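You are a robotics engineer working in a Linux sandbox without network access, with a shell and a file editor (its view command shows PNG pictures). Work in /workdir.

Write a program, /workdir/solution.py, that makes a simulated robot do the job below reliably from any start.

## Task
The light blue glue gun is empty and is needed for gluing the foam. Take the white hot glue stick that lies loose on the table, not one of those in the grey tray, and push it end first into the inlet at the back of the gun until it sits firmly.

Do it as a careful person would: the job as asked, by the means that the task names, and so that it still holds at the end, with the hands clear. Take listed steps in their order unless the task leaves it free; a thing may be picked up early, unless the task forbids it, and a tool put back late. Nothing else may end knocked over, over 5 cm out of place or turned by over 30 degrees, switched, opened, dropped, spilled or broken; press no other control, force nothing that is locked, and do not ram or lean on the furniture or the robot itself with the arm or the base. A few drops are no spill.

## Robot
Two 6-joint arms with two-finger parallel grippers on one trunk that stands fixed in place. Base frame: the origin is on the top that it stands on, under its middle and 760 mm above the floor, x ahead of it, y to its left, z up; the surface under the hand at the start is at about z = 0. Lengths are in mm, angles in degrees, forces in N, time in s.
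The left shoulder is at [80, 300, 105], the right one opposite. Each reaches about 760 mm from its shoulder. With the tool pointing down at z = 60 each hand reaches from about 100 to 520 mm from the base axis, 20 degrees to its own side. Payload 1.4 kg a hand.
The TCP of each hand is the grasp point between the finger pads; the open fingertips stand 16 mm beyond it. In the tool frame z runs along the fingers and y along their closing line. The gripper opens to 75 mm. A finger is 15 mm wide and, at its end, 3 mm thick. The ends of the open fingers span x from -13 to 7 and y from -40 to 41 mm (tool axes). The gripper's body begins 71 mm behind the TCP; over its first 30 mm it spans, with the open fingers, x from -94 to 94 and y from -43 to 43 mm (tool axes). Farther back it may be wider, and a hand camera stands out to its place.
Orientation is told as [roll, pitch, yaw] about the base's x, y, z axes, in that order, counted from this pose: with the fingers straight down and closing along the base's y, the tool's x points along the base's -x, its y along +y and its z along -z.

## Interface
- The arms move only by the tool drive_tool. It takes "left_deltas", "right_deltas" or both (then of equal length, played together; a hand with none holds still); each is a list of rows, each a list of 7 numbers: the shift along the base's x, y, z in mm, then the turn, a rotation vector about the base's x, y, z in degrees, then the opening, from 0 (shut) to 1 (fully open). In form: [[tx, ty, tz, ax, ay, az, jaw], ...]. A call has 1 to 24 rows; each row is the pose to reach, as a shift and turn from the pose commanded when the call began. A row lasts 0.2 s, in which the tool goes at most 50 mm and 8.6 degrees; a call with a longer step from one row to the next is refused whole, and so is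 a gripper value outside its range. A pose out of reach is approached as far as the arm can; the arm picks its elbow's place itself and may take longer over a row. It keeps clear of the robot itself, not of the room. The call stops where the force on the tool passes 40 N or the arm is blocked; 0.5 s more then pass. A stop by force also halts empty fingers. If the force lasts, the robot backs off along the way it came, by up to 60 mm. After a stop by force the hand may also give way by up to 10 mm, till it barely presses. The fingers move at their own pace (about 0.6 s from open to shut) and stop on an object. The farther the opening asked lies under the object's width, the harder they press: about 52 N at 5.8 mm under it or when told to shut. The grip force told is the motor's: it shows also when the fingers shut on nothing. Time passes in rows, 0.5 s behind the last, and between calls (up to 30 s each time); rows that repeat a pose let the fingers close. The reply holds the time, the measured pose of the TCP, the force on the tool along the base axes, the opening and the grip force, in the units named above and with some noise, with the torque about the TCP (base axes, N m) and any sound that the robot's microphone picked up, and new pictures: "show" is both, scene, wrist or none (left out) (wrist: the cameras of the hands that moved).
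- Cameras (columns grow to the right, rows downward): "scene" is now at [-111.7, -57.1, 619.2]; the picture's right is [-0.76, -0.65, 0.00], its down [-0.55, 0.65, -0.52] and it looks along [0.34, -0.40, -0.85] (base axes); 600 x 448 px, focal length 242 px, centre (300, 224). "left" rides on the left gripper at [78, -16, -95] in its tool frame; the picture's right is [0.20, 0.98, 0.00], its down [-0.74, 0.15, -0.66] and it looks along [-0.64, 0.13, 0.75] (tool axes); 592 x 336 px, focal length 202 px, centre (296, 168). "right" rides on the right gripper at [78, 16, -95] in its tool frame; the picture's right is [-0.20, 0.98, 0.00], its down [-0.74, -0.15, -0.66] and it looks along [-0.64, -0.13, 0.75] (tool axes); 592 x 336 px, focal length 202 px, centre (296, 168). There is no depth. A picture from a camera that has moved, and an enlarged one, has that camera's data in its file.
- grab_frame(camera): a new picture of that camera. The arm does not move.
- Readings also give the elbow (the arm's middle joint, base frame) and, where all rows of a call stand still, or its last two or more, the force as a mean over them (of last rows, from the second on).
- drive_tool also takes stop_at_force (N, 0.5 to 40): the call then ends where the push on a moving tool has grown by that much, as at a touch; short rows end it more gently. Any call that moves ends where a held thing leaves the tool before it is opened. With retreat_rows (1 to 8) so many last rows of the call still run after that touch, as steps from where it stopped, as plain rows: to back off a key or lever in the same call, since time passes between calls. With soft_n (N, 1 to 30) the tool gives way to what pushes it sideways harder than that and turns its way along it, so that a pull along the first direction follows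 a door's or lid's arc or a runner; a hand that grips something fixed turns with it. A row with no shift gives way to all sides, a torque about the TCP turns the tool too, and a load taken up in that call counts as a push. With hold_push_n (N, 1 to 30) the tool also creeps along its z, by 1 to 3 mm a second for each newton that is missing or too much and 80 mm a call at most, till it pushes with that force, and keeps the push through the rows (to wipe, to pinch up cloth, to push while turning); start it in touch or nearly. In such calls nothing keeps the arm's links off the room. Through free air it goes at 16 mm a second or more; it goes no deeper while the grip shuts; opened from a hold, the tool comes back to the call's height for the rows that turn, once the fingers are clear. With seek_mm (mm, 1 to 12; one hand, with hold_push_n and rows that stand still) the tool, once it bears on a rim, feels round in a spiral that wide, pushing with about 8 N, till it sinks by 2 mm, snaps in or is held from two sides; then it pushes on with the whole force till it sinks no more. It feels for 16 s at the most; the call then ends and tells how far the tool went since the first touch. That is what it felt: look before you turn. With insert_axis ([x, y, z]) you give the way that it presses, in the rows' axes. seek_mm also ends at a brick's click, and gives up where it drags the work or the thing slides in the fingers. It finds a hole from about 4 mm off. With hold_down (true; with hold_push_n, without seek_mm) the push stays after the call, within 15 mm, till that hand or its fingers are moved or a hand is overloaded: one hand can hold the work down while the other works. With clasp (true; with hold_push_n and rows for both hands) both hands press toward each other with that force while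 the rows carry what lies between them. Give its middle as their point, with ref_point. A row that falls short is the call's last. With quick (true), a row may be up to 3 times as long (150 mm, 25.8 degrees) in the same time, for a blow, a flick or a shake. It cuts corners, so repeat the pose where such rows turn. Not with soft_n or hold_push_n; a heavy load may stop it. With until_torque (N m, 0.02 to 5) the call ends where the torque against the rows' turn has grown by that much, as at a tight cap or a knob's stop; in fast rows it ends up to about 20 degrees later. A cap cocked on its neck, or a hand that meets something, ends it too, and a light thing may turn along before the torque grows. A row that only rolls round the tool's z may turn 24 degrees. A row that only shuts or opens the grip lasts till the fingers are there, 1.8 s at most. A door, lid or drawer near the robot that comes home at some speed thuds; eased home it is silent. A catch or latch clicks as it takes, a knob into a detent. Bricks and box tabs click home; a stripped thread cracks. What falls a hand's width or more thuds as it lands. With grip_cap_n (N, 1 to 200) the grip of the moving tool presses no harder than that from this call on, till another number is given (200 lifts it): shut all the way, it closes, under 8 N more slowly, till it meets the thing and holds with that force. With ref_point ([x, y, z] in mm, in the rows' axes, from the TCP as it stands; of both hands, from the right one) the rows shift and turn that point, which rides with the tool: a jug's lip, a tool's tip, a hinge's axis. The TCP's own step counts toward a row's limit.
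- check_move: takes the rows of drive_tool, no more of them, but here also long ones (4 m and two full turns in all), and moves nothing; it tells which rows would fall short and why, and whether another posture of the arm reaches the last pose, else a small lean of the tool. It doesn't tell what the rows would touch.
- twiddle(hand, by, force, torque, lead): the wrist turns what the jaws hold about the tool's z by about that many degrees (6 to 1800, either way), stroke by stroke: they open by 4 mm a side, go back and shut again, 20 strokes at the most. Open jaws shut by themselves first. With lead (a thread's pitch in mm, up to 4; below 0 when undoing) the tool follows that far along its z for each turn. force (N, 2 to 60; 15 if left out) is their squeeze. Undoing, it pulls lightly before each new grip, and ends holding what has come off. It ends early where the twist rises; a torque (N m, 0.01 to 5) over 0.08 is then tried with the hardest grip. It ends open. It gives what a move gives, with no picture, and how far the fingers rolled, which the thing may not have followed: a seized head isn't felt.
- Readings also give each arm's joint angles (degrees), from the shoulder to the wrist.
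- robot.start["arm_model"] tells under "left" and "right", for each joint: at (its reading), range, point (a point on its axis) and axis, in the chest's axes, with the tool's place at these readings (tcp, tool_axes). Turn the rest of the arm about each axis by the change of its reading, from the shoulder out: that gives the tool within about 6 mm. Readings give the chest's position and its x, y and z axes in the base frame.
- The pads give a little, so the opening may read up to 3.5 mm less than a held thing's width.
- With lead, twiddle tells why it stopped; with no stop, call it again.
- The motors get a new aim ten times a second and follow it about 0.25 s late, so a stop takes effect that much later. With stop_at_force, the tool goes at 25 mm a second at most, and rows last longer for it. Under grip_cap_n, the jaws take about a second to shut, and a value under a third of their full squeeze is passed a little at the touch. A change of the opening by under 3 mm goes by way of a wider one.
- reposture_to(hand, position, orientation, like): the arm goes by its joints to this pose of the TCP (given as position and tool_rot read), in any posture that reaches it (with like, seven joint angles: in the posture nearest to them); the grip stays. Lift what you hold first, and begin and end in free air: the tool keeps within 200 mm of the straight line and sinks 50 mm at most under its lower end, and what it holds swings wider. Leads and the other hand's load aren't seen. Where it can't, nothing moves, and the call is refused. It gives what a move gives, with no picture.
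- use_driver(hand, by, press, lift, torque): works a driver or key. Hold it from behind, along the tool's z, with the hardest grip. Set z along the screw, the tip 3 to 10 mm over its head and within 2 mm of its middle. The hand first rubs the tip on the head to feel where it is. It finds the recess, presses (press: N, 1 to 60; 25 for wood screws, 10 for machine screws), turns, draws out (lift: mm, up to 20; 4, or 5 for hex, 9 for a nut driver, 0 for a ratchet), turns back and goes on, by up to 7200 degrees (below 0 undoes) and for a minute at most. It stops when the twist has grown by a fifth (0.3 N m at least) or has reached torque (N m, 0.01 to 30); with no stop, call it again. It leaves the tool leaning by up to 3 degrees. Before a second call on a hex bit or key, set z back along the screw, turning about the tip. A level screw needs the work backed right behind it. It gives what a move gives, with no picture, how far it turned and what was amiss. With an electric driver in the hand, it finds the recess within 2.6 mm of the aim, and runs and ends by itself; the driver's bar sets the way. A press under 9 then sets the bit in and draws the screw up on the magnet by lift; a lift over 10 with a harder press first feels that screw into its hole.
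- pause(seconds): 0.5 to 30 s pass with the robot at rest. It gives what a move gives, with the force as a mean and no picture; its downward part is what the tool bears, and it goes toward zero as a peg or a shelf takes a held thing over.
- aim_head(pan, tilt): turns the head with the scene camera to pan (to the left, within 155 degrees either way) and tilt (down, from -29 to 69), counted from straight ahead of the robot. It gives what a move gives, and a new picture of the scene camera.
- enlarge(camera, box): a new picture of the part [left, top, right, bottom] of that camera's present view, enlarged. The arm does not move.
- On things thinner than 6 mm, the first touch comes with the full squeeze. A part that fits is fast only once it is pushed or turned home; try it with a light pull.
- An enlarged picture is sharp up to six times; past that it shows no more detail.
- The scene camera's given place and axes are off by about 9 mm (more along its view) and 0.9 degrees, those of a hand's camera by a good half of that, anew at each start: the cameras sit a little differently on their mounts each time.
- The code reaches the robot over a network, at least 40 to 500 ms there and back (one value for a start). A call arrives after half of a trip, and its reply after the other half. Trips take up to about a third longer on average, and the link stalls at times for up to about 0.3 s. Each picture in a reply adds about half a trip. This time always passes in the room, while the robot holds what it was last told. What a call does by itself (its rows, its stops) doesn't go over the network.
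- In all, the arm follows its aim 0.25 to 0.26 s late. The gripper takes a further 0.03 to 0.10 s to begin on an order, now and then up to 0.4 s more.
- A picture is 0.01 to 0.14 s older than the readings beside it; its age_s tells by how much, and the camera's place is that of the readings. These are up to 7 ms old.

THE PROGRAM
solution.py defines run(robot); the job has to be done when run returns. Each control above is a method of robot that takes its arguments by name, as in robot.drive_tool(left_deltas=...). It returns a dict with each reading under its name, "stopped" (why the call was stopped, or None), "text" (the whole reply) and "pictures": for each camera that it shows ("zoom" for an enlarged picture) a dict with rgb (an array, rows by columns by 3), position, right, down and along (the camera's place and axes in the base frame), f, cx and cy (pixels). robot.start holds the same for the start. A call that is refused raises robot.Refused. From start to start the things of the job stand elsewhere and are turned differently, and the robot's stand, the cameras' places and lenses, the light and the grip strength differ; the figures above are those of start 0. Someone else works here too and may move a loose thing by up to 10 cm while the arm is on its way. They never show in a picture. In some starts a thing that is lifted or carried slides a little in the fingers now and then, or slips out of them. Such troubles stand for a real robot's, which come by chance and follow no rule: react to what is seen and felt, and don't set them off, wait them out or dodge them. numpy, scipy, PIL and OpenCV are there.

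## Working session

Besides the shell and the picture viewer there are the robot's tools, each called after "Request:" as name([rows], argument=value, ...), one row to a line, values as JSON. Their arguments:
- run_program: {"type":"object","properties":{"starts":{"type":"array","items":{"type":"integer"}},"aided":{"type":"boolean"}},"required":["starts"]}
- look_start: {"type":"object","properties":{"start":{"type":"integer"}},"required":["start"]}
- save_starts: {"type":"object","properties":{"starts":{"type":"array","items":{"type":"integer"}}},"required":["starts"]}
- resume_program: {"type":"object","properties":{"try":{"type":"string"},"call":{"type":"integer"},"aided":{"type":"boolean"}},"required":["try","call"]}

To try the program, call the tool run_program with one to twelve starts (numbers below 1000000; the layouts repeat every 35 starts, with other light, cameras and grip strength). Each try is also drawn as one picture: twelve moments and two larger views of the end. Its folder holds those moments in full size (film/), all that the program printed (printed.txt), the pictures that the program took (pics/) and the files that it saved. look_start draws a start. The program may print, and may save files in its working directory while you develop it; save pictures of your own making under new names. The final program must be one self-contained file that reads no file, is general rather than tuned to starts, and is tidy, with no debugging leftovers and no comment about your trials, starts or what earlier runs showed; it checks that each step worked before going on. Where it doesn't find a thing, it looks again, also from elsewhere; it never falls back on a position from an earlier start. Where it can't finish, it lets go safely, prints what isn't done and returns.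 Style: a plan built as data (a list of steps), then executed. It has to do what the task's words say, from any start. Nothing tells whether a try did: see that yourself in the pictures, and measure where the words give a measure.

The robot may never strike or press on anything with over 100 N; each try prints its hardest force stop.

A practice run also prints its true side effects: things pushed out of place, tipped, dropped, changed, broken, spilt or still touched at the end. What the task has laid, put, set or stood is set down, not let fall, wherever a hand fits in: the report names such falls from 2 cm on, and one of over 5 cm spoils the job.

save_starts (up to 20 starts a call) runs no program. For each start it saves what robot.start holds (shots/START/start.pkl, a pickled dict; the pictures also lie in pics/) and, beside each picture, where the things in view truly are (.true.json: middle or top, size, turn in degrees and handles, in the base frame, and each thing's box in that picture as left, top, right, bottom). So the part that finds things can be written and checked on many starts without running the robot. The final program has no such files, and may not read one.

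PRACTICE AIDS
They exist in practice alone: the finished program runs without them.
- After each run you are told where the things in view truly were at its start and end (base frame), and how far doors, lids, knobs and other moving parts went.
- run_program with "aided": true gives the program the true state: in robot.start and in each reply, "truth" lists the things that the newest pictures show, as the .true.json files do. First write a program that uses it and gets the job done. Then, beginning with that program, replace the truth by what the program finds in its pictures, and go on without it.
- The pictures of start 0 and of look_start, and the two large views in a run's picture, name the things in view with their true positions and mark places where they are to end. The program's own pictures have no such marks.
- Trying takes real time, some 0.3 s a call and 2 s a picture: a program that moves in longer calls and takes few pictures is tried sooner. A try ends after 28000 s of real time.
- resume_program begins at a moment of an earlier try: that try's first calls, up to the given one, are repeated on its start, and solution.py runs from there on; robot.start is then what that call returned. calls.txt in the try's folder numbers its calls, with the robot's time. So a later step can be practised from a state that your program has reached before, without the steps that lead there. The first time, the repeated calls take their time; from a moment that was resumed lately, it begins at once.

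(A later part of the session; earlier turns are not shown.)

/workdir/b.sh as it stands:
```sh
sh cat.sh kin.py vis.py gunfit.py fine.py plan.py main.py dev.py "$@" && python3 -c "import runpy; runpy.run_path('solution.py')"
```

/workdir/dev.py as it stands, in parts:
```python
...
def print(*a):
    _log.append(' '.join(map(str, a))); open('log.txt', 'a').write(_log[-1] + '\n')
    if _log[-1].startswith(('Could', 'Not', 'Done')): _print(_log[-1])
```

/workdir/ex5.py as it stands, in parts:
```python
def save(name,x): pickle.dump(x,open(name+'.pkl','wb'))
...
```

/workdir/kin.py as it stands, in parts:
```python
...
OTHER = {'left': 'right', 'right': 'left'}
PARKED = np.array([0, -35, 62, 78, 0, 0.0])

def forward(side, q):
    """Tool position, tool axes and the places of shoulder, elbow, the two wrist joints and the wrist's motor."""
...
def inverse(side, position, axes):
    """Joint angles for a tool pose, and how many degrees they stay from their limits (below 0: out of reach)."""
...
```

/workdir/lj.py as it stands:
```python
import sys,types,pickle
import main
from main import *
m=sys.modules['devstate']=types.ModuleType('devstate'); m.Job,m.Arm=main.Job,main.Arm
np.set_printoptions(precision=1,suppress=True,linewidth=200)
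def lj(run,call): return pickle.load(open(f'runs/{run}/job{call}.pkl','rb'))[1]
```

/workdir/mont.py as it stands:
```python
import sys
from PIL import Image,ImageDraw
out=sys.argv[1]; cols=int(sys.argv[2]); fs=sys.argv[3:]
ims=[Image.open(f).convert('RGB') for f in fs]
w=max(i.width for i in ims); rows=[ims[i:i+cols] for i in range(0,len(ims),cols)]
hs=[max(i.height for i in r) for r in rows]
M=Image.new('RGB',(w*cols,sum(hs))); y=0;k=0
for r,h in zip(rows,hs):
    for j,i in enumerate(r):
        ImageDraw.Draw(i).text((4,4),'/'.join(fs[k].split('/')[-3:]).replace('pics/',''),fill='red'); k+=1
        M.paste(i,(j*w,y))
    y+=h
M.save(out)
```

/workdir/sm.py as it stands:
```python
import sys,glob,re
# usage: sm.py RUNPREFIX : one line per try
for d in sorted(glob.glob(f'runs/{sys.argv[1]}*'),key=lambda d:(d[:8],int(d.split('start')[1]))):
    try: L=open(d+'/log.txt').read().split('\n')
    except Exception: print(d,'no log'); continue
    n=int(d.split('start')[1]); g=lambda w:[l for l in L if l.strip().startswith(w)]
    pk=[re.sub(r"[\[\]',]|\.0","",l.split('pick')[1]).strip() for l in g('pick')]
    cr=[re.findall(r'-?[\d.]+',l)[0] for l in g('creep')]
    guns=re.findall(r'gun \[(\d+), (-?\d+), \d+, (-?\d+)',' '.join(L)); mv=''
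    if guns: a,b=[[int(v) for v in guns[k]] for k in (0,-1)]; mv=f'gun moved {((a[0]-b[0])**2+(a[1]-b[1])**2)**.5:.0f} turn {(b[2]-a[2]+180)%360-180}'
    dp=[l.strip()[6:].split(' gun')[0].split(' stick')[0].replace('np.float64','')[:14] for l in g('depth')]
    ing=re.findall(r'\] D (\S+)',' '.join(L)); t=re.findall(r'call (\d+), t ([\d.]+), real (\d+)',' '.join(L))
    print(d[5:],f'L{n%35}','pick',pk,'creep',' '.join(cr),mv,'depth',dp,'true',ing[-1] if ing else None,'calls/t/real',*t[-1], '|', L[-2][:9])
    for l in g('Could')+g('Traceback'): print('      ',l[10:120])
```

Request:
run_program(starts=[49,41,55], aided=true)

```text
start 49: the program ran to its end; ended at 10 s after 3 calls; force stops 0; side effects: none; picture: runs/030_start49/film.png
truly, at the start (base frame, mm): hot glue stick middle [427.0, -345.0, 4.0], turned -4.0 degrees; glue gun inlet top [321.0, -291.0, 70.0], turned 104.0 degrees; glue gun middle [325.0, -273.0, 55.0], turned -107.0 degrees; bamboo board middle [361.0, 284.0, 8.0], turned -97.0 degrees; glue gun trigger middle [321.0, -281.0, 31.0], turned to -0.0 degrees (shut 0.0, open 24.0); glue gun cord middle [371.0, -324.0, 7.0]; card fence middle [300.0, 300.0, 16.0], turned -126.0 degrees; felt pen middle [301.0, 237.0, 21.0], turned -37.0 degrees; long foam slab middle [565.0, 270.0, 11.0], turned -96.0 degrees; glue gun plug middle [558.0, -370.0, 45.0], turned -90.0 degrees; foam crumb middle [545.0, 398.0, 3.0], turned -25.0 degrees; foam crumb middle [508.0, 152.0, 3.0], turned -75.0 degrees; pen cap middle [254.0, 174.0, 22.0], turned -37.0 degrees; pen cap middle [540.0, -167.0, 10.0], turned 179.0 degrees; pen cap middle [570.0, -171.0, 10.0], turned 180.0 degrees; craft chick middle [581.0, 436.0,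 38.0], turned -104.0 degrees
truly, at the end (base frame, mm): glue gun inlet top [321.0, -291.0, 70.0], turned 104.0 degrees; glue gun middle [325.0, -273.0, 55.0], turned -107.0 degrees; felt pen middle [301.0, 237.0, 21.0], turned -37.0 degrees; glue gun trigger middle [321.0, -281.0, 31.0], turned to -0.0 degrees (shut 0.0, open 24.0); card fence middle [300.0, 300.0, 16.0], turned -126.0 degrees; pen cap middle [254.0, 174.0, 22.0], turned -37.0 degrees
truly, parts that move: glue gun trigger turns from 0 (shut) to 24 (open) degrees: -0 at the start, -0 to -0 on the way, -0 at the end
Could not clear the view: the left arm found no free way.
Could not clear the view: the right arm found no free way.
Could not clear the view: the right arm found no free way.
Could not clear the view: the right arm found no free way.
Could not clear the view: the right arm found no free way.
Could not clear the view: the right arm found no free way.
Could not clear the view: the right arm found no free way.
Could not clear the view: the right arm found no free way.
Could not clear the view: the right arm found no free way.
Could not clear the view: the right arm found no free way.
Could not clear the hands: the right arm found no free way.
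Not done: the stick is not in the gun.

start 41: the program ran to its end; ended at 8 s after 2 calls; force stops 0; side effects: none; picture: runs/030_start41/film.png
truly, at the start (base frame, mm): glue gun inlet top [280.0, -97.0, 69.0], turned -69.0 degrees; bamboo board middle [361.0, 334.0, 8.0], turned -97.0 degrees; glue gun cord middle [347.0, -295.0, 6.0]; felt pen middle [301.0, 287.0, 21.0], turned -37.0 degrees; card fence middle [300.0, 350.0, 16.0], turned -126.0 degrees; foam crumb middle [508.0, 202.0, 3.0], turned -75.0 degrees; glue gun plug middle [558.0, -320.0, 45.0], turned -90.0 degrees; pen cap middle [254.0, 224.0, 22.0], turned -37.0 degrees; long foam slab middle [565.0, 320.0, 11.0], turned -96.0 degrees; glue gun middle [279.0, -115.0, 53.0], turned 84.0 degrees; card offcut middle [438.0, 95.0, 0.0], turned -70.0 degrees; small foam block middle [538.0, 135.0, 11.0], turned -81.0 degrees; card offcut middle [410.0, 86.0, 0.0], turned 0.0 degrees; glue gun trigger middle [279.0, -107.0, 29.0], turned to -0.0 degrees (shut 0.0, open 24.0); card offcut middle [466.0, 86.0, 0.0], turned 70.0 degrees; socket switch middle [637.0, -320.0, 38.0], turned to -11.0 degrees (shut -11.0, open 11.0)
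truly, at the end (base frame, mm): glue gun inlet top [280.0, -97.0, 69.0], turned -69.0 degrees; pen cap middle [254.0, 224.0, 22.0], turned -37.0 degrees; felt pen middle [301.0, 287.0, 21.0], turned -37.0 degrees; card fence middle [300.0, 350.0, 16.0], turned -126.0 degrees; glue gun middle [279.0, -115.0, 53.0], turned 84.0 degrees
truly, parts that move: glue gun trigger turns from 0 (shut) to 24 (open) degrees: -0 at the start, -0 to -0 on the way, -0 at the end; socket switch turns from -11 (shut) to 11 (open) degrees: -11 at the start, -11 to -11 on the way, -11 at the end
Could not clear the view: the left arm found no free way.
Could not clear the view: the left arm found no free way.
Could not clear the view: the left arm found no free way.
Could not clear the view: the left arm found no free way.
Could not clear the view: the left arm found no free way.
Could not clear the view: the left arm found no free way.
Could not clear the view: the left arm found no free way.
Could not clear the view: the left arm found no free way.
Could not clear the view: the left arm found no free way.
Could not clear the view: the left arm found no free way.
Could not clear the hands: the left arm found no free way.
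Not done: the stick is not in the gun.

start 55: the program ran to its end; ended at 16 s after 4 calls; force stops 0; side effects: none; picture: runs/030_start55/film.png
truly, at the start (base frame, mm): hot glue stick middle [318.0, -358.0, 6.0], turned -164.0 degrees; glue gun inlet top [304.0, -167.0, 69.0], turned 28.0 degrees; glue gun cord middle [372.0, -278.0, 6.0]; bamboo board middle [361.0, 334.0, 8.0], turned -97.0 degrees; felt pen middle [301.0, 287.0, 21.0], turned -37.0 degrees; card fence middle [300.0, 350.0, 16.0], turned -126.0 degrees; glue gun middle [323.0, -167.0, 53.0], turned -179.0 degrees; glue gun plug middle [558.0, -320.0, 45.0], turned -90.0 degrees; foam crumb middle [508.0, 202.0, 3.0], turned -75.0 degrees; pen cap middle [254.0, 224.0, 22.0], turned -37.0 degrees; long foam slab middle [565.0, 320.0, 11.0], turned -96.0 degrees; card offcut middle [438.0, 95.0, 0.0], turned -70.0 degrees; small foam block middle [538.0, 135.0, 11.0], turned -81.0 degrees; card offcut middle [410.0, 86.0, 0.0], turned 0.0 degrees; socket switch middle [637.0, -320.0, 38.0], turned to -11.0 degrees (shut -11.0, open 11.0); pen cap middle [540.0, -117.0, 10.0], turned 179.0 degrees
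truly, at the end (base frame, mm): glue gun inlet top [304.0, -167.0, 69.0], turned 28.0 degrees; pen cap middle [254.0, 224.0, 22.0], turned -37.0 degrees; felt pen middle [301.0, 287.0, 21.0], turned -37.0 degrees; card fence middle [300.0, 350.0, 16.0], turned -126.0 degrees; glue gun middle [323.0, -167.0, 53.0], turned -179.0 degrees
truly, parts that move: socket switch turns from -11 (shut) to 11 (open) degrees: -11 at the start, -11 to -11 on the way, -11 at the end
Could not clear the view: the right arm found no free way.
Could not clear the view: the left arm found no free way.
Could not clear the view: the left arm found no free way.
Could not clear the view: the left arm found no free way.
Could not clear the view: the left arm found no free way.
Could not clear the view: the left arm found no free way.
Could not clear the view: the left arm found no free way.
Could not clear the view: the left arm found no free way.
Could not clear the view: the left arm found no free way.
Could not clear the view: the left arm found no free way.
Could not clear the hands: the left arm found no free way.
Not done: the stick is not in the gun.
```

```bash
cd /workdir && head -12 runs/030_start41/log.txt | cut -c1-220; python3 -c "
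from lj import *
j=lj('030_start41',2); print(j.reading['text'][:700])"
```

```text
== clear the view (call 0, t 0.0, real 0) 
    way right [ 0. 25. 73. 82.  0.  0.] [  0. -35.  62.  78.   0.   0.] 21
    way right [179. -19.  65. 208.  -2. 179.] [  0. -35.  62.  78.   0.   0.] None
    way left [-0. 24. 77. 78. -0. -0.] [  0. -35.  62.  78.   0.   0.] 21
    way left [-174.  -19.   65.  207.    4. -179.] [  0. -35.  62.  78.   0.   0.] None
Could not clear the view: the left arm found no free way.
== clear the view (call 2, t 8.2, real 8) gun [279, -115, 53, 84, 0]
    way right [-174.  -19.   65.  208.    5. -179.] [  0. -35.  62.  78.   0.   0.] None
    way left [-174.  -19.   65.  207.    4. -179.] [  0. -35.  62.  78.   0.   0.] None
Could not clear the view: the left arm found no free way.
== clear the view (call 2, t 8.2, real 12) gun [279, -115, 53, 84, 0]
    way right [-174.  -19.   65.  208.    5. -179.] [  0. -35.  62.  78.   0.   0.] None
time: 8.2
left_position: [206.4, 301.8, 458.7]
left_tool_rot: [-1.1, -74.1, 2.0]
left_wrist_force: [0.2, 0.4, -0.6]
left_moment: [-0.03, 0.07, 0.05]
left_finger_gap: 75.1
left_finger_force: 0.1
left_joint angles: [-1.3, -34.9, 0.0, 62.1, 78.7, 89.6, 0.2]
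left_elbow: [-69.4, 300.2, 321.3]
right_position: [207.7, -299.9, 460.8]
right_tool_rot: [-1.8, -74.6, 2.1]
right_wrist_force: [0.0, 0.1, 1.4]
right_moment: [-0.04, 0.05, 0.02]
right_finger_gap: 75.1
right_finger_force: 0.1
right_joint angles: [0.2, -34.9, 0.0, 62.1, 78.1, 89.9, -0.5]
right_elbow: [-70.3, -300.6, 321.1]
left joints allow a turn about the tool's z of: [0.0, 0.0]
chest position: [-0.0, -0.0, 105.0]
chest axes: [[1.0, 0.0, 0.0]
```

```bash
cd /workdir && sed -i 's/PARKED = np.array(\[0, -35, 62, 78, 0, 0.0\])/PARKED = np.array([0, -35, 80, 85, 0, 0.0])/' kin.py && python3 -c "
from main import *
for q in (PARKED,[0,-25,65,85,0,0],[0,-20,55,85,0,0]): print(inverse('left',*forward('left',np.array(q,float))[:2]), forward('left',np.array(q,float))[0])" && python3 chk.py 7 16 13 21 && sh b.sh
```

```text
(array([  0., -35.,  80.,  85.,   0.,   0.]), np.float64(-4.692968578385418)) [215.39000118 300.         348.91719155]
(array([  0., -25.,  65.,  85.,   0.,   0.]), np.float64(3.000000000000014)) [251.74072521 300.         396.8185519 ]
(array([  0., -20.,  55.,  85.,   0.,   0.]), np.float64(3.0)) [267.36021943 300.         430.12442996]
 7   73 | pick 3.4 l 1 0 44 16 | feed 1.1 own 58 hand -16 al 0.69 | team 1.2 l 44 15
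16   63 | pick 3.3 r 0 22 44 0 | feed 2.5 own 52 hand -3 al -0.11 | team 0.7 l 16 29
13   10 | pick 1.9 l 1 0 48 0 | feed 0.1 own 58 hand -19 al 0.12 | team 4.3 r 20 36
21   90 | pick 0.8 l 1 0 48 8 | feed 0.0 own 8 hand 76 al 0.56 | team 0.5 l 49 30
```

```bash
cd /workdir && sed -i 's/PARKED = np.array(\[0, -35, 80, 85, 0, 0.0\])/PARKED = np.array([0, -25, 62, 80, 0, 0.0])/' kin.py && python3 -c "
from main import *
print(inverse('left',*forward('left',PARKED)[:2]), forward('left',PARKED)[::2])" && python3 chk.py 7 && sh b.sh
```

```text
(array([  0., -25.,  62.,  80.,   0.,   0.]), np.float64(1.2326706579022755)) (array([262.25491501, 300.        , 427.9456269 ]), (array([ 80., 300., 105.]), array([-31.5712211 , 300.        , 344.26525578]), array([ 67.94173049, 300.        , 576.1110288 ]), array([133.69801197, 300.        , 542.60652991]), array([161.84542296, 300.        , 597.84893441])))
 7   73 | pick 2.2 l 1 0 44 16 | feed 0.2 own 48 hand -16 al 0.69 | team 1.2 l 44 15
```

Request:
run_program(starts=[49,41,55], aided=true)

```text
start 49: the program ran to its end; ended at 175 s after 138 calls; force stops 0; side effects: none; picture: runs/031_start49/film.png
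truly, at the start (base frame, mm): hot glue stick middle [427.0, -345.0, 4.0], turned -4.0 degrees; glue gun inlet top [321.0, -291.0, 70.0], turned 104.0 degrees; glue gun middle [325.0, -273.0, 55.0], turned -107.0 degrees; bamboo board middle [361.0, 284.0, 8.0], turned -97.0 degrees; glue gun trigger middle [321.0, -281.0, 31.0], turned to -0.0 degrees (shut 0.0, open 24.0); glue gun cord middle [371.0, -324.0, 7.0]; card fence middle [300.0, 300.0, 16.0], turned -126.0 degrees; felt pen middle [301.0, 237.0, 21.0], turned -37.0 degrees; long foam slab middle [565.0, 270.0, 11.0], turned -96.0 degrees; glue gun plug middle [558.0, -370.0, 45.0], turned -90.0 degrees; foam crumb middle [545.0, 398.0, 3.0], turned -25.0 degrees; foam crumb middle [508.0, 152.0, 3.0], turned -75.0 degrees; pen cap middle [254.0, 174.0, 22.0], turned -37.0 degrees; pen cap middle [540.0, -167.0, 10.0], turned 179.0 degrees; pen cap middle [570.0, -171.0, 10.0], turned 180.0 degrees; craft chick middle [581.0, 436.0, 38.0], turned -104.0 degrees
truly, at the end (base frame, mm): hot glue stick middle [333.0, -257.0, 97.0], turned 155.0 degrees; glue gun inlet top [320.0, -296.0, 69.0], turned 98.0 degrees; glue gun middle [326.0, -278.0, 53.0], turned -109.0 degrees; card fence middle [300.0, 300.0, 16.0], turned -126.0 degrees; felt pen middle [301.0, 237.0, 21.0], turned -37.0 degrees; pen cap middle [254.0, 174.0, 22.0], turned -37.0 degrees; glue gun trigger middle [323.0, -286.0, 29.0], turned to -0.0 degrees (shut 0.0, open 24.0); bamboo board middle [361.0, 284.0, 8.0], turned -97.0 degrees; wire stand middle [305.0, -338.0, 9.0], turned to -0.0 degrees (shut 0.0, open 125.0)
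truly, parts that move: glue gun trigger turns from 0 (shut) to 24 (open) degrees: -0 at the start, -0 to -0 on the way, -0 at the end; wire stand turns from 0 (shut) to 125 (open) degrees: -0 at the start, -0 to -0 on the way, -0 at the end; socket switch turns from -11 (shut) to 11 (open) degrees: -11 at the start, -11 to -11 on the way, -11 at the end
Done: the stick sits firmly in the gun.

start 41: the program ran to its end; ended at 480 s after 334 calls; force stops 0; side effects: none; picture: runs/031_start41/film.png
truly, at the start (base frame, mm): glue gun inlet top [280.0, -97.0, 69.0], turned -69.0 degrees; bamboo board middle [361.0, 334.0, 8.0], turned -97.0 degrees; glue gun cord middle [347.0, -295.0, 6.0]; felt pen middle [301.0, 287.0, 21.0], turned -37.0 degrees; card fence middle [300.0, 350.0, 16.0], turned -126.0 degrees; foam crumb middle [508.0, 202.0, 3.0], turned -75.0 degrees; glue gun plug middle [558.0, -320.0, 45.0], turned -90.0 degrees; pen cap middle [254.0, 224.0, 22.0], turned -37.0 degrees; long foam slab middle [565.0, 320.0, 11.0], turned -96.0 degrees; glue gun middle [279.0, -115.0, 53.0], turned 84.0 degrees; card offcut middle [438.0, 95.0, 0.0], turned -70.0 degrees; small foam block middle [538.0, 135.0, 11.0], turned -81.0 degrees; card offcut middle [410.0, 86.0, 0.0], turned 0.0 degrees; glue gun trigger middle [279.0, -107.0, 29.0], turned to -0.0 degrees (shut 0.0, open 24.0); card offcut middle [466.0, 86.0, 0.0], turned 70.0 degrees; socket switch middle [637.0, -320.0, 38.0], turned to -11.0 degrees (shut -11.0, open 11.0)
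truly, at the end (base frame, mm): hot glue stick middle [277.0, -137.0, 97.0], turned -34.0 degrees; glue gun inlet top [280.0, -96.0, 69.0], turned -68.0 degrees; felt pen middle [301.0, 287.0, 21.0], turned -37.0 degrees; pen cap middle [254.0, 224.0, 22.0], turned -37.0 degrees; card fence middle [300.0, 350.0, 16.0], turned -126.0 degrees; glue gun middle [278.0, -114.0, 53.0], turned 85.0 degrees; bamboo board middle [361.0, 334.0, 8.0], turned -97.0 degrees; glue gun cord middle [347.0, -295.0, 6.0]; glue gun trigger middle [279.0, -106.0, 29.0], turned to -0.0 degrees (shut 0.0, open 24.0)
truly, parts that move: glue gun trigger turns from 0 (shut) to 24 (open) degrees: -0 at the start, -0 to -0 on the way, -0 at the end; socket switch turns from -11 (shut) to 11 (open) degrees: -11 at the start, -11 to -11 on the way, -11 at the end; wire stand turns from 0 (shut) to 125 (open) degrees: -0 at the start, -0 to -0 on the way, -0 at the end
Could not bring the stick behind the inlet: the right arm found no free way.
Could not bring the stick behind the inlet: the stick is held too near an end.
Could not line it up with the inlet: the stick is not seen in the fingers.
Could not line it up with the inlet: the stick is not seen in the fingers.
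Could not check that it sits firmly: it is not seen at its full depth.
Done: the stick sits firmly in the gun.

start 55: the program ran to its end; ended at 213 s after 171 calls; force stops 0; side effects: none; picture: runs/031_start55/film.png
truly, at the start (base frame, mm): hot glue stick middle [318.0, -358.0, 6.0], turned -164.0 degrees; glue gun inlet top [304.0, -167.0, 69.0], turned 28.0 degrees; glue gun cord middle [372.0, -278.0, 6.0]; bamboo board middle [361.0, 334.0, 8.0], turned -97.0 degrees; felt pen middle [301.0, 287.0, 21.0], turned -37.0 degrees; card fence middle [300.0, 350.0, 16.0], turned -126.0 degrees; glue gun middle [323.0, -167.0, 53.0], turned -179.0 degrees; glue gun plug middle [558.0, -320.0, 45.0], turned -90.0 degrees; foam crumb middle [508.0, 202.0, 3.0], turned -75.0 degrees; pen cap middle [254.0, 224.0, 22.0], turned -37.0 degrees; long foam slab middle [565.0, 320.0, 11.0], turned -96.0 degrees; card offcut middle [438.0, 95.0, 0.0], turned -70.0 degrees; small foam block middle [538.0, 135.0, 11.0], turned -81.0 degrees; card offcut middle [410.0, 86.0, 0.0], turned 0.0 degrees; socket switch middle [637.0, -320.0, 38.0], turned to -11.0 degrees (shut -11.0, open 11.0); pen cap middle [540.0, -117.0, 10.0], turned 179.0 degrees
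truly, at the end (base frame, mm): hot glue stick middle [345.0, -168.0, 98.0], turned -156.0 degrees; glue gun inlet top [304.0, -169.0, 69.0], turned 28.0 degrees; glue gun middle [322.0, -169.0, 53.0], turned -179.0 degrees; felt pen middle [301.0, 287.0, 21.0], turned -37.0 degrees; pen cap middle [254.0, 224.0, 22.0], turned -37.0 degrees; card fence middle [300.0, 350.0, 16.0], turned -126.0 degrees; glue gun trigger middle [314.0, -169.0, 29.0], turned to -0.0 degrees (shut 0.0, open 24.0); glue gun cord middle [372.0, -279.0, 6.0]; bamboo board middle [361.0, 334.0, 8.0], turned -97.0 degrees; wire stand middle [259.0, -169.0, 9.0], turned to -0.0 degrees (shut 0.0, open 125.0)
truly, parts that move: socket switch turns from -11 (shut) to 11 (open) degrees: -11 at the start, -11 to -11 on the way, -11 at the end; glue gun trigger turns from 0 (shut) to 24 (open) degrees: -0 at the start, -0 to -0 on the way, -0 at the end; wire stand turns from 0 (shut) to 125 (open) degrees: -0 at the start, -0 to -0 on the way, -0 at the end
Could not line it up with the inlet: the gun is not where it was.
Done: the stick sits firmly in the gun.
```

```bash
cd /workdir && cat > lg.sh <<'E'
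# usage: lg.sh RUN from-pattern to-pattern [max lines]
grep -v "^    tip\|^    down\|^    push\|^    bias" runs/$1*/log.txt | sed -E 's/ (gun|stick) \[-?[0-9]+, [^]]*\]//g; s/ +/ /g; s/\[ /[/g; s/, real [0-9]+//' | sed -n "/$2/,/$3/p" | cut -c1-140 | head -${4:-80}
E
python3 sm.py 031; sh lg.sh 031_start49 "== pick" "== push" 100
```

```text
031_start41 L6 pick ['0.4 left 1 0 48 0', '1.4 left 1 0 44 -8'] creep 2. 1.9 1.7 2.2 2.2 9.6 26.6 gun moved 1 turn 1 depth ['1 40.1', '1 40.4'] true 41.8 calls/t/real 333 477.0 694 | Done: the
       bring the stick behind the inlet: the right arm found no free way.
       bring the stick behind the inlet: the stick is held too near an end.
       line it up with the inlet: the stick is not seen in the fingers.
       line it up with the inlet: the stick is not seen in the fingers.
       check that it sits firmly: it is not seen at its full depth.
031_start49 L14 pick ['0 right 1 8 48 0'] creep 9.3 26.3 gun moved 5 turn -2 depth ['1 41.0'] true 41.8 calls/t/real 137 173.6 310 | Done: the
031_start55 L20 pick ['0.2 right 0 0 44 0'] creep 9.4 28.4 gun moved 2 turn 0 depth ['1 41.7'] true 41.3 calls/t/real 167 203.1 365 | Done: the
       line it up with the inlet: the gun is not where it was.
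== pick the stick up (call 10, t 9.4)
 pick [0.0, 'right', 1.0, 8.0, 48.0, 0.0]
 way right [-0. -25. 62. 80. -0. 0.] [-18. 18. 87. 62. 17. 61.] 20
 #3 spot [(1.01, [-6.0, -7.0], 87.0), (0.34, [2.0, 53.0], 78.0)]
 way right [-18. 17. 88. 62. 17. 60.] [-16. 23. 91. 68. 8. 77.] 4
 #4 sides 0.99 off [3.2 3. ] w 7.2 len 82
 end 0.93 -2.4
 #5 sides 1.00 off [1.6 2.2] w 7.2 len 88
 end 0.92 1.9
 ! 21 ['stopped in row 7 (right hand): the force on the tool changed by as much as was asked; the commanded pose now l']
 grip right 0 5.5 at [419.2 -327. 14.3]
== bring the stick behind the inlet (call 24, t 31.5)
 view 10.0 [('hand', -81, 0.65)]
 way right [-16. 25. 90. 66. 8. 77.] [29. -11. 107. 78. -4. -24.] 24
 #6 gun share 0.95 shift [0.3 -15.5 -0.7] turn [-1.5 6.1 1.8]
 way right [28. -11. 107. 78. -3. -24.] [24. -6. 103. 84. -2. -31.] 4
 #7 gun share 0.88 shift [1.3 0.7 0.3] turn [0.4 0.7 -0.1]
 #8 sides 1.00 off [0.8 0.9] w 7.5 len 27
 end 0.87 -2.7
 out 45.3
 view 20.0 [('hand', -84, 0.66)]
 way right [24. -6. 103. 84. -3. -31.] [16. -8. 106. 58. 10. -46.] 8
 way left [0. -25. 63. 80. -0. -0.] [-74. 11. 73. 59. 19. -4.] 29
 #9 gun share 0.86 shift [2.2 -34.3 36. ] turn [-1.7 3.4 2.7]
 way left [-74. 11. 73. 59. 18. -3.] [-74. 27. 41. 76. 18. -9.] 13
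 #10 gun share 0.83 shift [2.7 -1. -0.3] turn [-0.8 -0.5 -0.4]
== line it up with the inlet (call 36, t 49.8) in-gun [-36.1 9.5 16.5] D -37.4
 #11 sides 0.66 off [1.1 1.1] w 7.5 len 26
 end 0.83 0.1
 out 45.4
 #12 gun share 0.88 shift [0.4 -0.3 -0.2] turn [-0. -0. 0.]
 #13 sides 0.68 off [18.4 17.4] w 6.4 len 74
 end 0.84 -0.6
 stick off 18.6 tip [-36. 1.5 17.6] way [0. 0.7] in-gun [-36.1 9.5 16.5] D -37.4
 #14 sides 0.66 off [1.2 1.4] w 7.7 len 27
 end 0.79 -0.8
 out 44.7
 #15 gun share 0.84 shift [-0. -0.2 -0.1] turn [-0. -0.1 0. ]
 #16 sides 0.69 off [0.6 0.8] w 7.3 len 88
 #17 gun share 0.94 shift [-1.5 -0.1 1.3] turn [-0.3 0.5 -0.3]
 stick off 1.7 tip [-14.5 2. 0.3] way [-1. 1.] in-gun [-15.2 7.4 -0.4] D -15.4
 #18 sides 0.70 off [1.1 1.1] w 7.6 len 29
 end 0.80 -0.2
 out 44.4
 #19 gun share 0.84 shift [0.1 -0. -0. ] turn [0.1 -0. -0.1]
 #20 sides 0.74 off [0. 0.7] w 7.3 len 88
 #21 gun share 0.98 shift [-2.5 -2. 3.3] turn [-1.2 0.6 -0.8]
 stick off 0.6 tip [-10.1 1. 0. ] way [0. -0.] in-gun [-10.3 5.7 0.7] D -10.3
== feed it in (call 45, t 55.0) in-gun [-5.7 4.7 0.3] D -5.7
 #22 sides 0.72 off [1. 1.2] w 7.6 len 30
 out 44.4
 #23 gun share 0.87 shift [0.1 -0. -0. ] turn [0.1 -0. -0. ]
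 #24 sides 0.79 off [0.3 0. ] w 7.3 len 88
 #25 gun share 0.98 shift [0.4 -1.4 0.8] turn [-0.5 0.9 -0.3]
 stick off 0.5 tip [-5.3 -0.2 0.5] way [0. -0.2] in-gun [-5.7 4.7 0.3] D -5.7
 #26 gun share 0.85 shift [0.1 -0.1 -0.3] turn [0.1 -0.2 0. ]
 #27 gun share 0.87 shift [0.4 -0.7 -0.2] turn [0. -0. -0.1]
 #28 gun share 0.86 shift [0.5 -0.4 -0.3] turn [-0. -0. -0.1]
 #29 gun share 0.86 shift [0.5 -0.5 -0.3] turn [-0. 0.1 -0.1]
 #30 gun share 0.83 shift [0.3 -0.4 -0.2] turn [0. 0.2 0.1]
 #31 gun share 0.88 shift [-0.1 -0.4 -0.1] turn [-0. -0.1 0.2]
 creep [9.3 1.2] [9.3 0. 0. ] in-gun [9.6 5.3 0.3] D 9.8
 #32 gun share 0.85 shift [-0.2 -0.6 -0.1] turn [0.1 -0.1 -0.1]
 #33 gun share 0.88 shift [0.1 -0.9 -0.4] turn [-0.1 -0.1 -0.3]
 #34 gun share 0.88 shift [-0.3 -1.4 -0.1] turn [0. -0.3 0.1]
 #35 gun share 0.84 shift [0.1 -0.9 -0.1] turn [-0. -0.2 -0.4]
 #36 gun share 0.82 shift [0.5 -1.3 0.1] turn [-0. -0.3 -0.4]
 creep [26.3 3. ] [26.3 -0.7 -0.8] in-gun [26.6 3.7 0.3] D 26.6
 grip right 22.0 21.8 at [332.5 -241.8 114.7]
== let go of it (call 79, t 80.1) in-gun [29. 3.7 -2.9] D 28.9
 way left [-74. 26. 43. 74. 18. -9.] [0. -25. 62. 80. 0. 0.] 31
 way right [4. -20. 118. 59. 16. -57.] [0. -25. 62. 80. 0. 0.] 21
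== take hold of gun and stick (call 81, t 87.1) in-gun [29. 3.7 -2.9] D 28.9
 team 85.9 left [-58. 72. 14. 79. -19. -130.] [28. -30. 141. 19. -11. -33.]
 team 0.6 right [-23. -4. 128. 56. 21. 88.] [-66. 35. 115. -62. 31. -52.]
 team 0.6 right [-23. -4. 128. 56. 21. 88.] [-66. 35. 115. -62. 31. -52.]
 way right [0. -25. 62. 80. 0. -0.] [-24. -26. 128. 51. 34. 32.] 25
 #37 gun share 0.94 shift [-1.9 -5.4 -6.2] turn [0.3 5.8 3.6]
 team 1.1 right [-25. 5. 121. 62. 18. 83.] [-66. 35. 115. -62. 31. -52.]
 way right [-24. -25. 128. 51. 34. 32.] [-29. 3. 111. 76. 18. 78.] 14
 #38 gun share 0.99 shift [-4.2 6.6 3.5] turn [-0.5 2. 1.9]
 grip right 0 27.0 at [311.3 -308. 58.7]
 way left [-1. -25. 62. 80. 1. -1.] [-80. 8. 140. -51. 37. -101.] 49
 #39 gun share 0.81 shift [-4.8 -13.3 34.2] turn [-5.2 0.2 4. ]
 way left [-80. 8. 141. -52. 37. -100.] [-85. 11. 135. -52. 45. -103.] 4
 #40 gun share 0.71 shift [0.3 0.4 -0.7] turn [0.9 1.4 0.7]
 team 2.1 right [-24. 4. 123. 61. 19. 83.] [-70. 35. 108. -57. 40. -55.]
 way left [-85. 11. 134. -52. 45. -103.] [-74. 29. 119. -62. 44. -54.] 10
 #41 gun share 0.75 shift [0.7 5.2 -2.6] turn [0.8 2.6 -0.6]
 grip left 0 5.8 at [346.1 -210.5 123.3]
== push the stick home (call 103, t 120.8) in-gun [28.6 2.8 -1.9] D 29.2
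```

```bash
cd /workdir && sh lg.sh 031_start41 "== pick" "== feed" 120 | grep -v "^ way"
```

```text
== pick the stick up (call 11, t 12.2)
 pick [0.4, 'left', 1.0, 0.0, 48.0, 0.0]
 #3 spot [(0.98, [-46.0, -16.0], 87.0), (0.47, [79.0, -8.0], 93.0), (0.31, [-40.0, 32.0], 81.0)]
 #4 sides 1.00 off [2.7 8.9] w 7.4 len 85
 end 0.93 -0.7
 #5 sides 1.00 off [1.1 1.5] w 7.7 len 91
 end 0.93 1.0
 ! 21 ['stopped in row 5 (left hand): the force on the tool changed by as much as was asked; the commanded pose now li']
 grip left 0 5.5 at [102.3 -90.2 23.1]
== bring the stick behind the inlet (call 25, t 37.7)
 view -50.0 [('hand', -18, 0.63)]
 #6 gun share 0.90 shift [2.3 4.3 15.4] turn [-5.9 1.2 -1.5]
 #7 sides 0.98 off [1.5 1.1] w 7.1 len 27
 end 0.79 3.9
 out 51.9
 view -10.0 [('hand', 73, 0.53)]
Could not bring the stick behind the inlet: the right arm found no free way.
== clear the view (call 30, t 46.8) in-gun [-34.3 7.9 -6.8] D -34.6
== find the glue gun (call 32, t 55.1) in-gun [210.2 52.3 505.8] D -431.3
 standing 0.70 [657.1 295.6 94. ] 106
 standing 0.84 [295.8 -133.8 94. ] 85
 #8 gun share 0.86 shift [1.6 -0.7 -2.9] turn [-0.3 -0.4 -1.6]
== bring the stick behind the inlet (call 36, t 56.3) in-gun [211. 50.3 505.1] D -430.6
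 view -70.0 [('hand', -18, 0.58)]
 #9 gun share 0.88 shift [-36.8 -12. 16.9] turn [-5.3 1.1 0.4]
 #10 gun share 0.90 shift [-1.4 -0.4 0.3] turn [-0. 0.3 0.2]
 #11 sides 0.64 off [0.1 0.3] w 7.0 len 31
 end 0.55 11.3
Could not bring the stick behind the inlet: the stick is held too near an end.
== clear the view (call 41, t 65.4) in-gun [80.6 82.4 112.5] D -48.4
== lay the stick down (call 42, t 70.1) in-gun [210.4 50.3 505.9] D -431.3
 ! 45 ['stopped in row 7 (left hand): the force on the tool changed by as much as was asked; the commanded pose now li']
 grip left 27.5 27.5 at [76.6 -106.5 25.1]
== check the hand cameras (call 56, t 97.5)
== find the glue gun (call 56, t 97.5)
 standing 0.71 [656.8 294.4 94. ] 106
 standing 0.84 [295.8 -133.8 94. ] 85
 #12 gun share 0.86 shift [1.6 -0.7 -3. ] turn [-0.4 -0.4 -1.6]
== find the loose stick (call 60, t 98.7)
 #13 sides 1.00 off [1.5 1.8] w 6.8 len 84
 end 0.78 -0.2
 end 0.88 0.3
 loose 1.00 [108.5 -142.3 3.5 108.9 -42.3 3.5]
== pick the stick up (call 63, t 102.3)
 pick [1.4, 'left', 1.0, 0.0, 44.0, -8.0]
 #14 spot [(0.98, [-49.0, -20.0], 87.0), (0.53, [75.0, 1.0], 93.0), (0.34, [-46.0, -76.0], 96.0)]
 #15 sides 1.00 off [6.1 13.8] w 7.4 len 86
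 end 0.94 7.2
 #16 sides 1.00 off [0.2 0.2] w 7.6 len 92
 end 0.89 1.4
 ! 76 ['stopped in row 4 (left hand): the force on the tool changed by as much as was asked; the commanded pose now li']
 grip left 0 5.9 at [104.3 -84.6 23.8]
== bring the stick behind the inlet (call 79, t 130.3)
 view -50.0 [('hand', -18, 0.63)]
 #17 gun share 0.90 shift [2.4 3.2 15.5] turn [-5.5 1.5 -1.6]
 #18 sides 0.99 off [1.5 1.4] w 7.0 len 23
 end 0.78 3.1
 out 47.1
 view -50.0 [('hand', -18, 0.63)]
 #19 gun share 0.98 shift [-16.7 1.9 -5.4] turn [-0.1 -3.9 3.3]
 #20 gun share 0.87 shift [0.8 0.4 -0.6] turn [-0.2 -0.2 0.1]
== line it up with the inlet (call 88, t 145.6) in-gun [-37. 4.6 -7.6] D -37.2
 #21 sides 0.44 off [0.5 0. ] w 6.3 len 28
Could not line it up with the inlet: the stick is not seen in the fingers.
== clear the view (call 89, t 145.6) in-gun [-37. 4.6 -7.6] D -37.2
== find the glue gun (call 92, t 157.0) in-gun [207.4 46.5 512.4] D -436.5
 standing 0.70 [657.1 295.6 94. ] 106
 standing 0.84 [295.5 -134.5 94. ] 84
 #22 gun share 0.87 shift [1.7 0. -2.6] turn [-0.4 -0.4 -1. ]
== bring the stick behind the inlet (call 96, t 158.2) in-gun [208.1 45.5 511.6] D -435.9
 view -80.0 [('hand', -11, 0.64)]
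 #23 gun share 0.83 shift [-35. -4.7 9. ] turn [-4.4 2.5 0.8]
 #24 gun share 0.91 shift [-0.1 0.2 0.6] turn [-0.5 0.2 0. ]
 #25 sides 1.00 off [1. 0.6] w 7.3 len 26
 end 0.95 0.0
 out 47.1
 view -70.0 [('hand', -18, 0.58)]
 #26 gun share 0.94 shift [-10.4 17.2 10.7] turn [1.9 -2. 3.7]
== line it up with the inlet (call 107, t 183.9) in-gun [-31.3 4.4 -3.5] D -31.4
 #27 sides 0.36 off [0.5 0.9] w 5.7 len 28
Could not line it up with the inlet: the stick is not seen in the fingers.
== clear the view (call 108, t 183.9) in-gun [-31.3 4.4 -3.5] D -31.4
== find the glue gun (call 112, t 197.7) in-gun [211.7 45.8 511.8] D -436.8
 standing 0.70 [657.1 295.6 94. ] 106
 standing 0.84 [295.5 -134.5 94. ] 84
 #28 gun share 0.86 shift [2. 0. -3.] turn [-0.5 -0.4 -1.1]
== bring the stick behind the inlet (call 116, t 198.9) in-gun [212.3 44.8 511. ] D -436.2
 view -30.0 [('hand', -69, 0.74)]
 #29 gun share 0.89 shift [-31.7 -8.4 16.6] turn [-4.8 1. 1.2]
 #30 gun share 0.93 shift [-1.7 -1.7 2. ] turn [-0.6 0.3 -0.2]
 #31 sides 1.00 off [1.7 1.4] w 7.0 len 26
 end 0.89 0.0
 out 47.1
```

```bash
cd /workdir && python3 mont.py my/m.png 3 runs/031_start49/ov011* runs/031_start49/ov013* runs/031_start49/ov017* runs/031_start41/ov011* runs/031_start41/ov021* runs/031_start41/ov027* && python3 -c "
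from PIL import Image; i=Image.open('my/m.png'); i.resize((i.width*4//5,i.height*4//5)).save('my/m.png')"; sh lg.sh 031_start41 "== bring" "== clear" 20 | grep way;  sh lg.sh 031_start55 "== line" "== clear" 40
```

```text
 way left [-88. 43. 61. 77. 1. 0.] [-79. 15. 94. 48. 9. 27.] 17
 way left [-79. 15. 93. 48. 9. 26.] [-68. 32. 63. 43. -10. 21.] 15
 way right [0. -24. 61. 80. -1. 0.] [77. -40. 109. 77. -20. 43.] None
Could not bring the stick behind the inlet: the right arm found no free way.
 way left [-0. -25. 63. 79. 0. -0.] [-85. 6. 100. 46. 49. 7.] 35
 way left [-85. 6. 100. 48. 48. 6.] [-91. 5. 98. 51. 50. -3.] 3
== line it up with the inlet (call 28, t 41.9) in-gun [-35.9 4.5 -0.6] D -36.8
 #8 sides 0.58 off [0.8 0.9] w 6.2 len 25
 end 0.49 -1.6
 out 44.0
 #9 gun share 0.57 shift [-2.3 0.6 2.7] turn [0.1 0.4 0. ]
 #10 sides 0.91 off [3.1 6.3] w 7.1 len 74
 end 0.93 0.1
 stick off 2.4 tip [-36.6 1.3 2.6] way [-2.4 -0.6] in-gun [-35.9 4.5 -0.6] D -36.8
 #11 sides 0.66 off [0.4 0.8] w 6.1 len 25
 end 0.61 4.7
 out 48.7
 #12 gun share 0.53 shift [-1.2 0.4 1.8] turn [0.1 0.4 0.1]
Could not line it up with the inlet: the gun is not where it was.
== clear the view (call 35, t 45.5) in-gun [-14.8 0.2 -2.6] D -15.6
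== line it up with the inlet (call 63, t 82.2) in-gun [-42.7 4.6 -3.1] D -43.6
 #17 sides 0.98 off [0.1 0.3] w 7.3 len 25
 end 0.91 -1.4
 out 42.4
 #18 gun share 0.92 shift [-0.1 0.1 -0. ] turn [-0.2 -0. 0.1]
 #19 sides 0.90 off [0.5 2.2] w 6.9 len 74
 end 0.97 -7.1
 stick off 2.8 tip [-44.1 0.7 -2.9] way [-1.4 -2. ] in-gun [-42.7 4.6 -3.1] D -43.6
 #20 sides 1.00 off [0.2 0. ] w 7.3 len 25
 end 0.85 -0.0
 out 42.4
 #21 gun share 0.92 shift [-0.2 -0.3 -0.1] turn [-0.1 -0. -0.1]
 #22 sides 0.98 off [0.1 0. ] w 7.2 len 88
 #23 gun share 0.96 shift [1.2 3.4 0.6] turn [-0.4 -2. -1.8]
 stick off 3.1 tip [-11.4 3.3 -1.8] way [0.1 0.4] in-gun [-10.3 2.1 -1.8] D -11.2
 #24 sides 0.96 off [0. 0.3] w 7.3 len 26
 end 0.80 -0.1
 out 42.3
 #25 gun share 0.90 shift [0.1 -0. -0. ] turn [-0. 0.1 -0.3]
 #26 sides 0.98 off [0.1 0.4] w 7.4 len 88
 #27 gun share 0.96 shift [1.2 1.2 -1.1] turn [-0.3 -2.1 -1.2]
 stick off 0.8 tip [-10.8 0.8 -0.1] way [0.3 -0.3] in-gun [-9.3 0.1 0.2] D -10.1
== feed it in (call 75, t 90.3) in-gun [-4.3 -1. 0.1] D -5.1
 #28 sides 0.97 off [0.1 0.1] w 7.3 len 28
 out 42.3
 #29 gun share 0.91 shift [-0.3 0. -0. ] turn [-0.2 -0.2 0.3]
```

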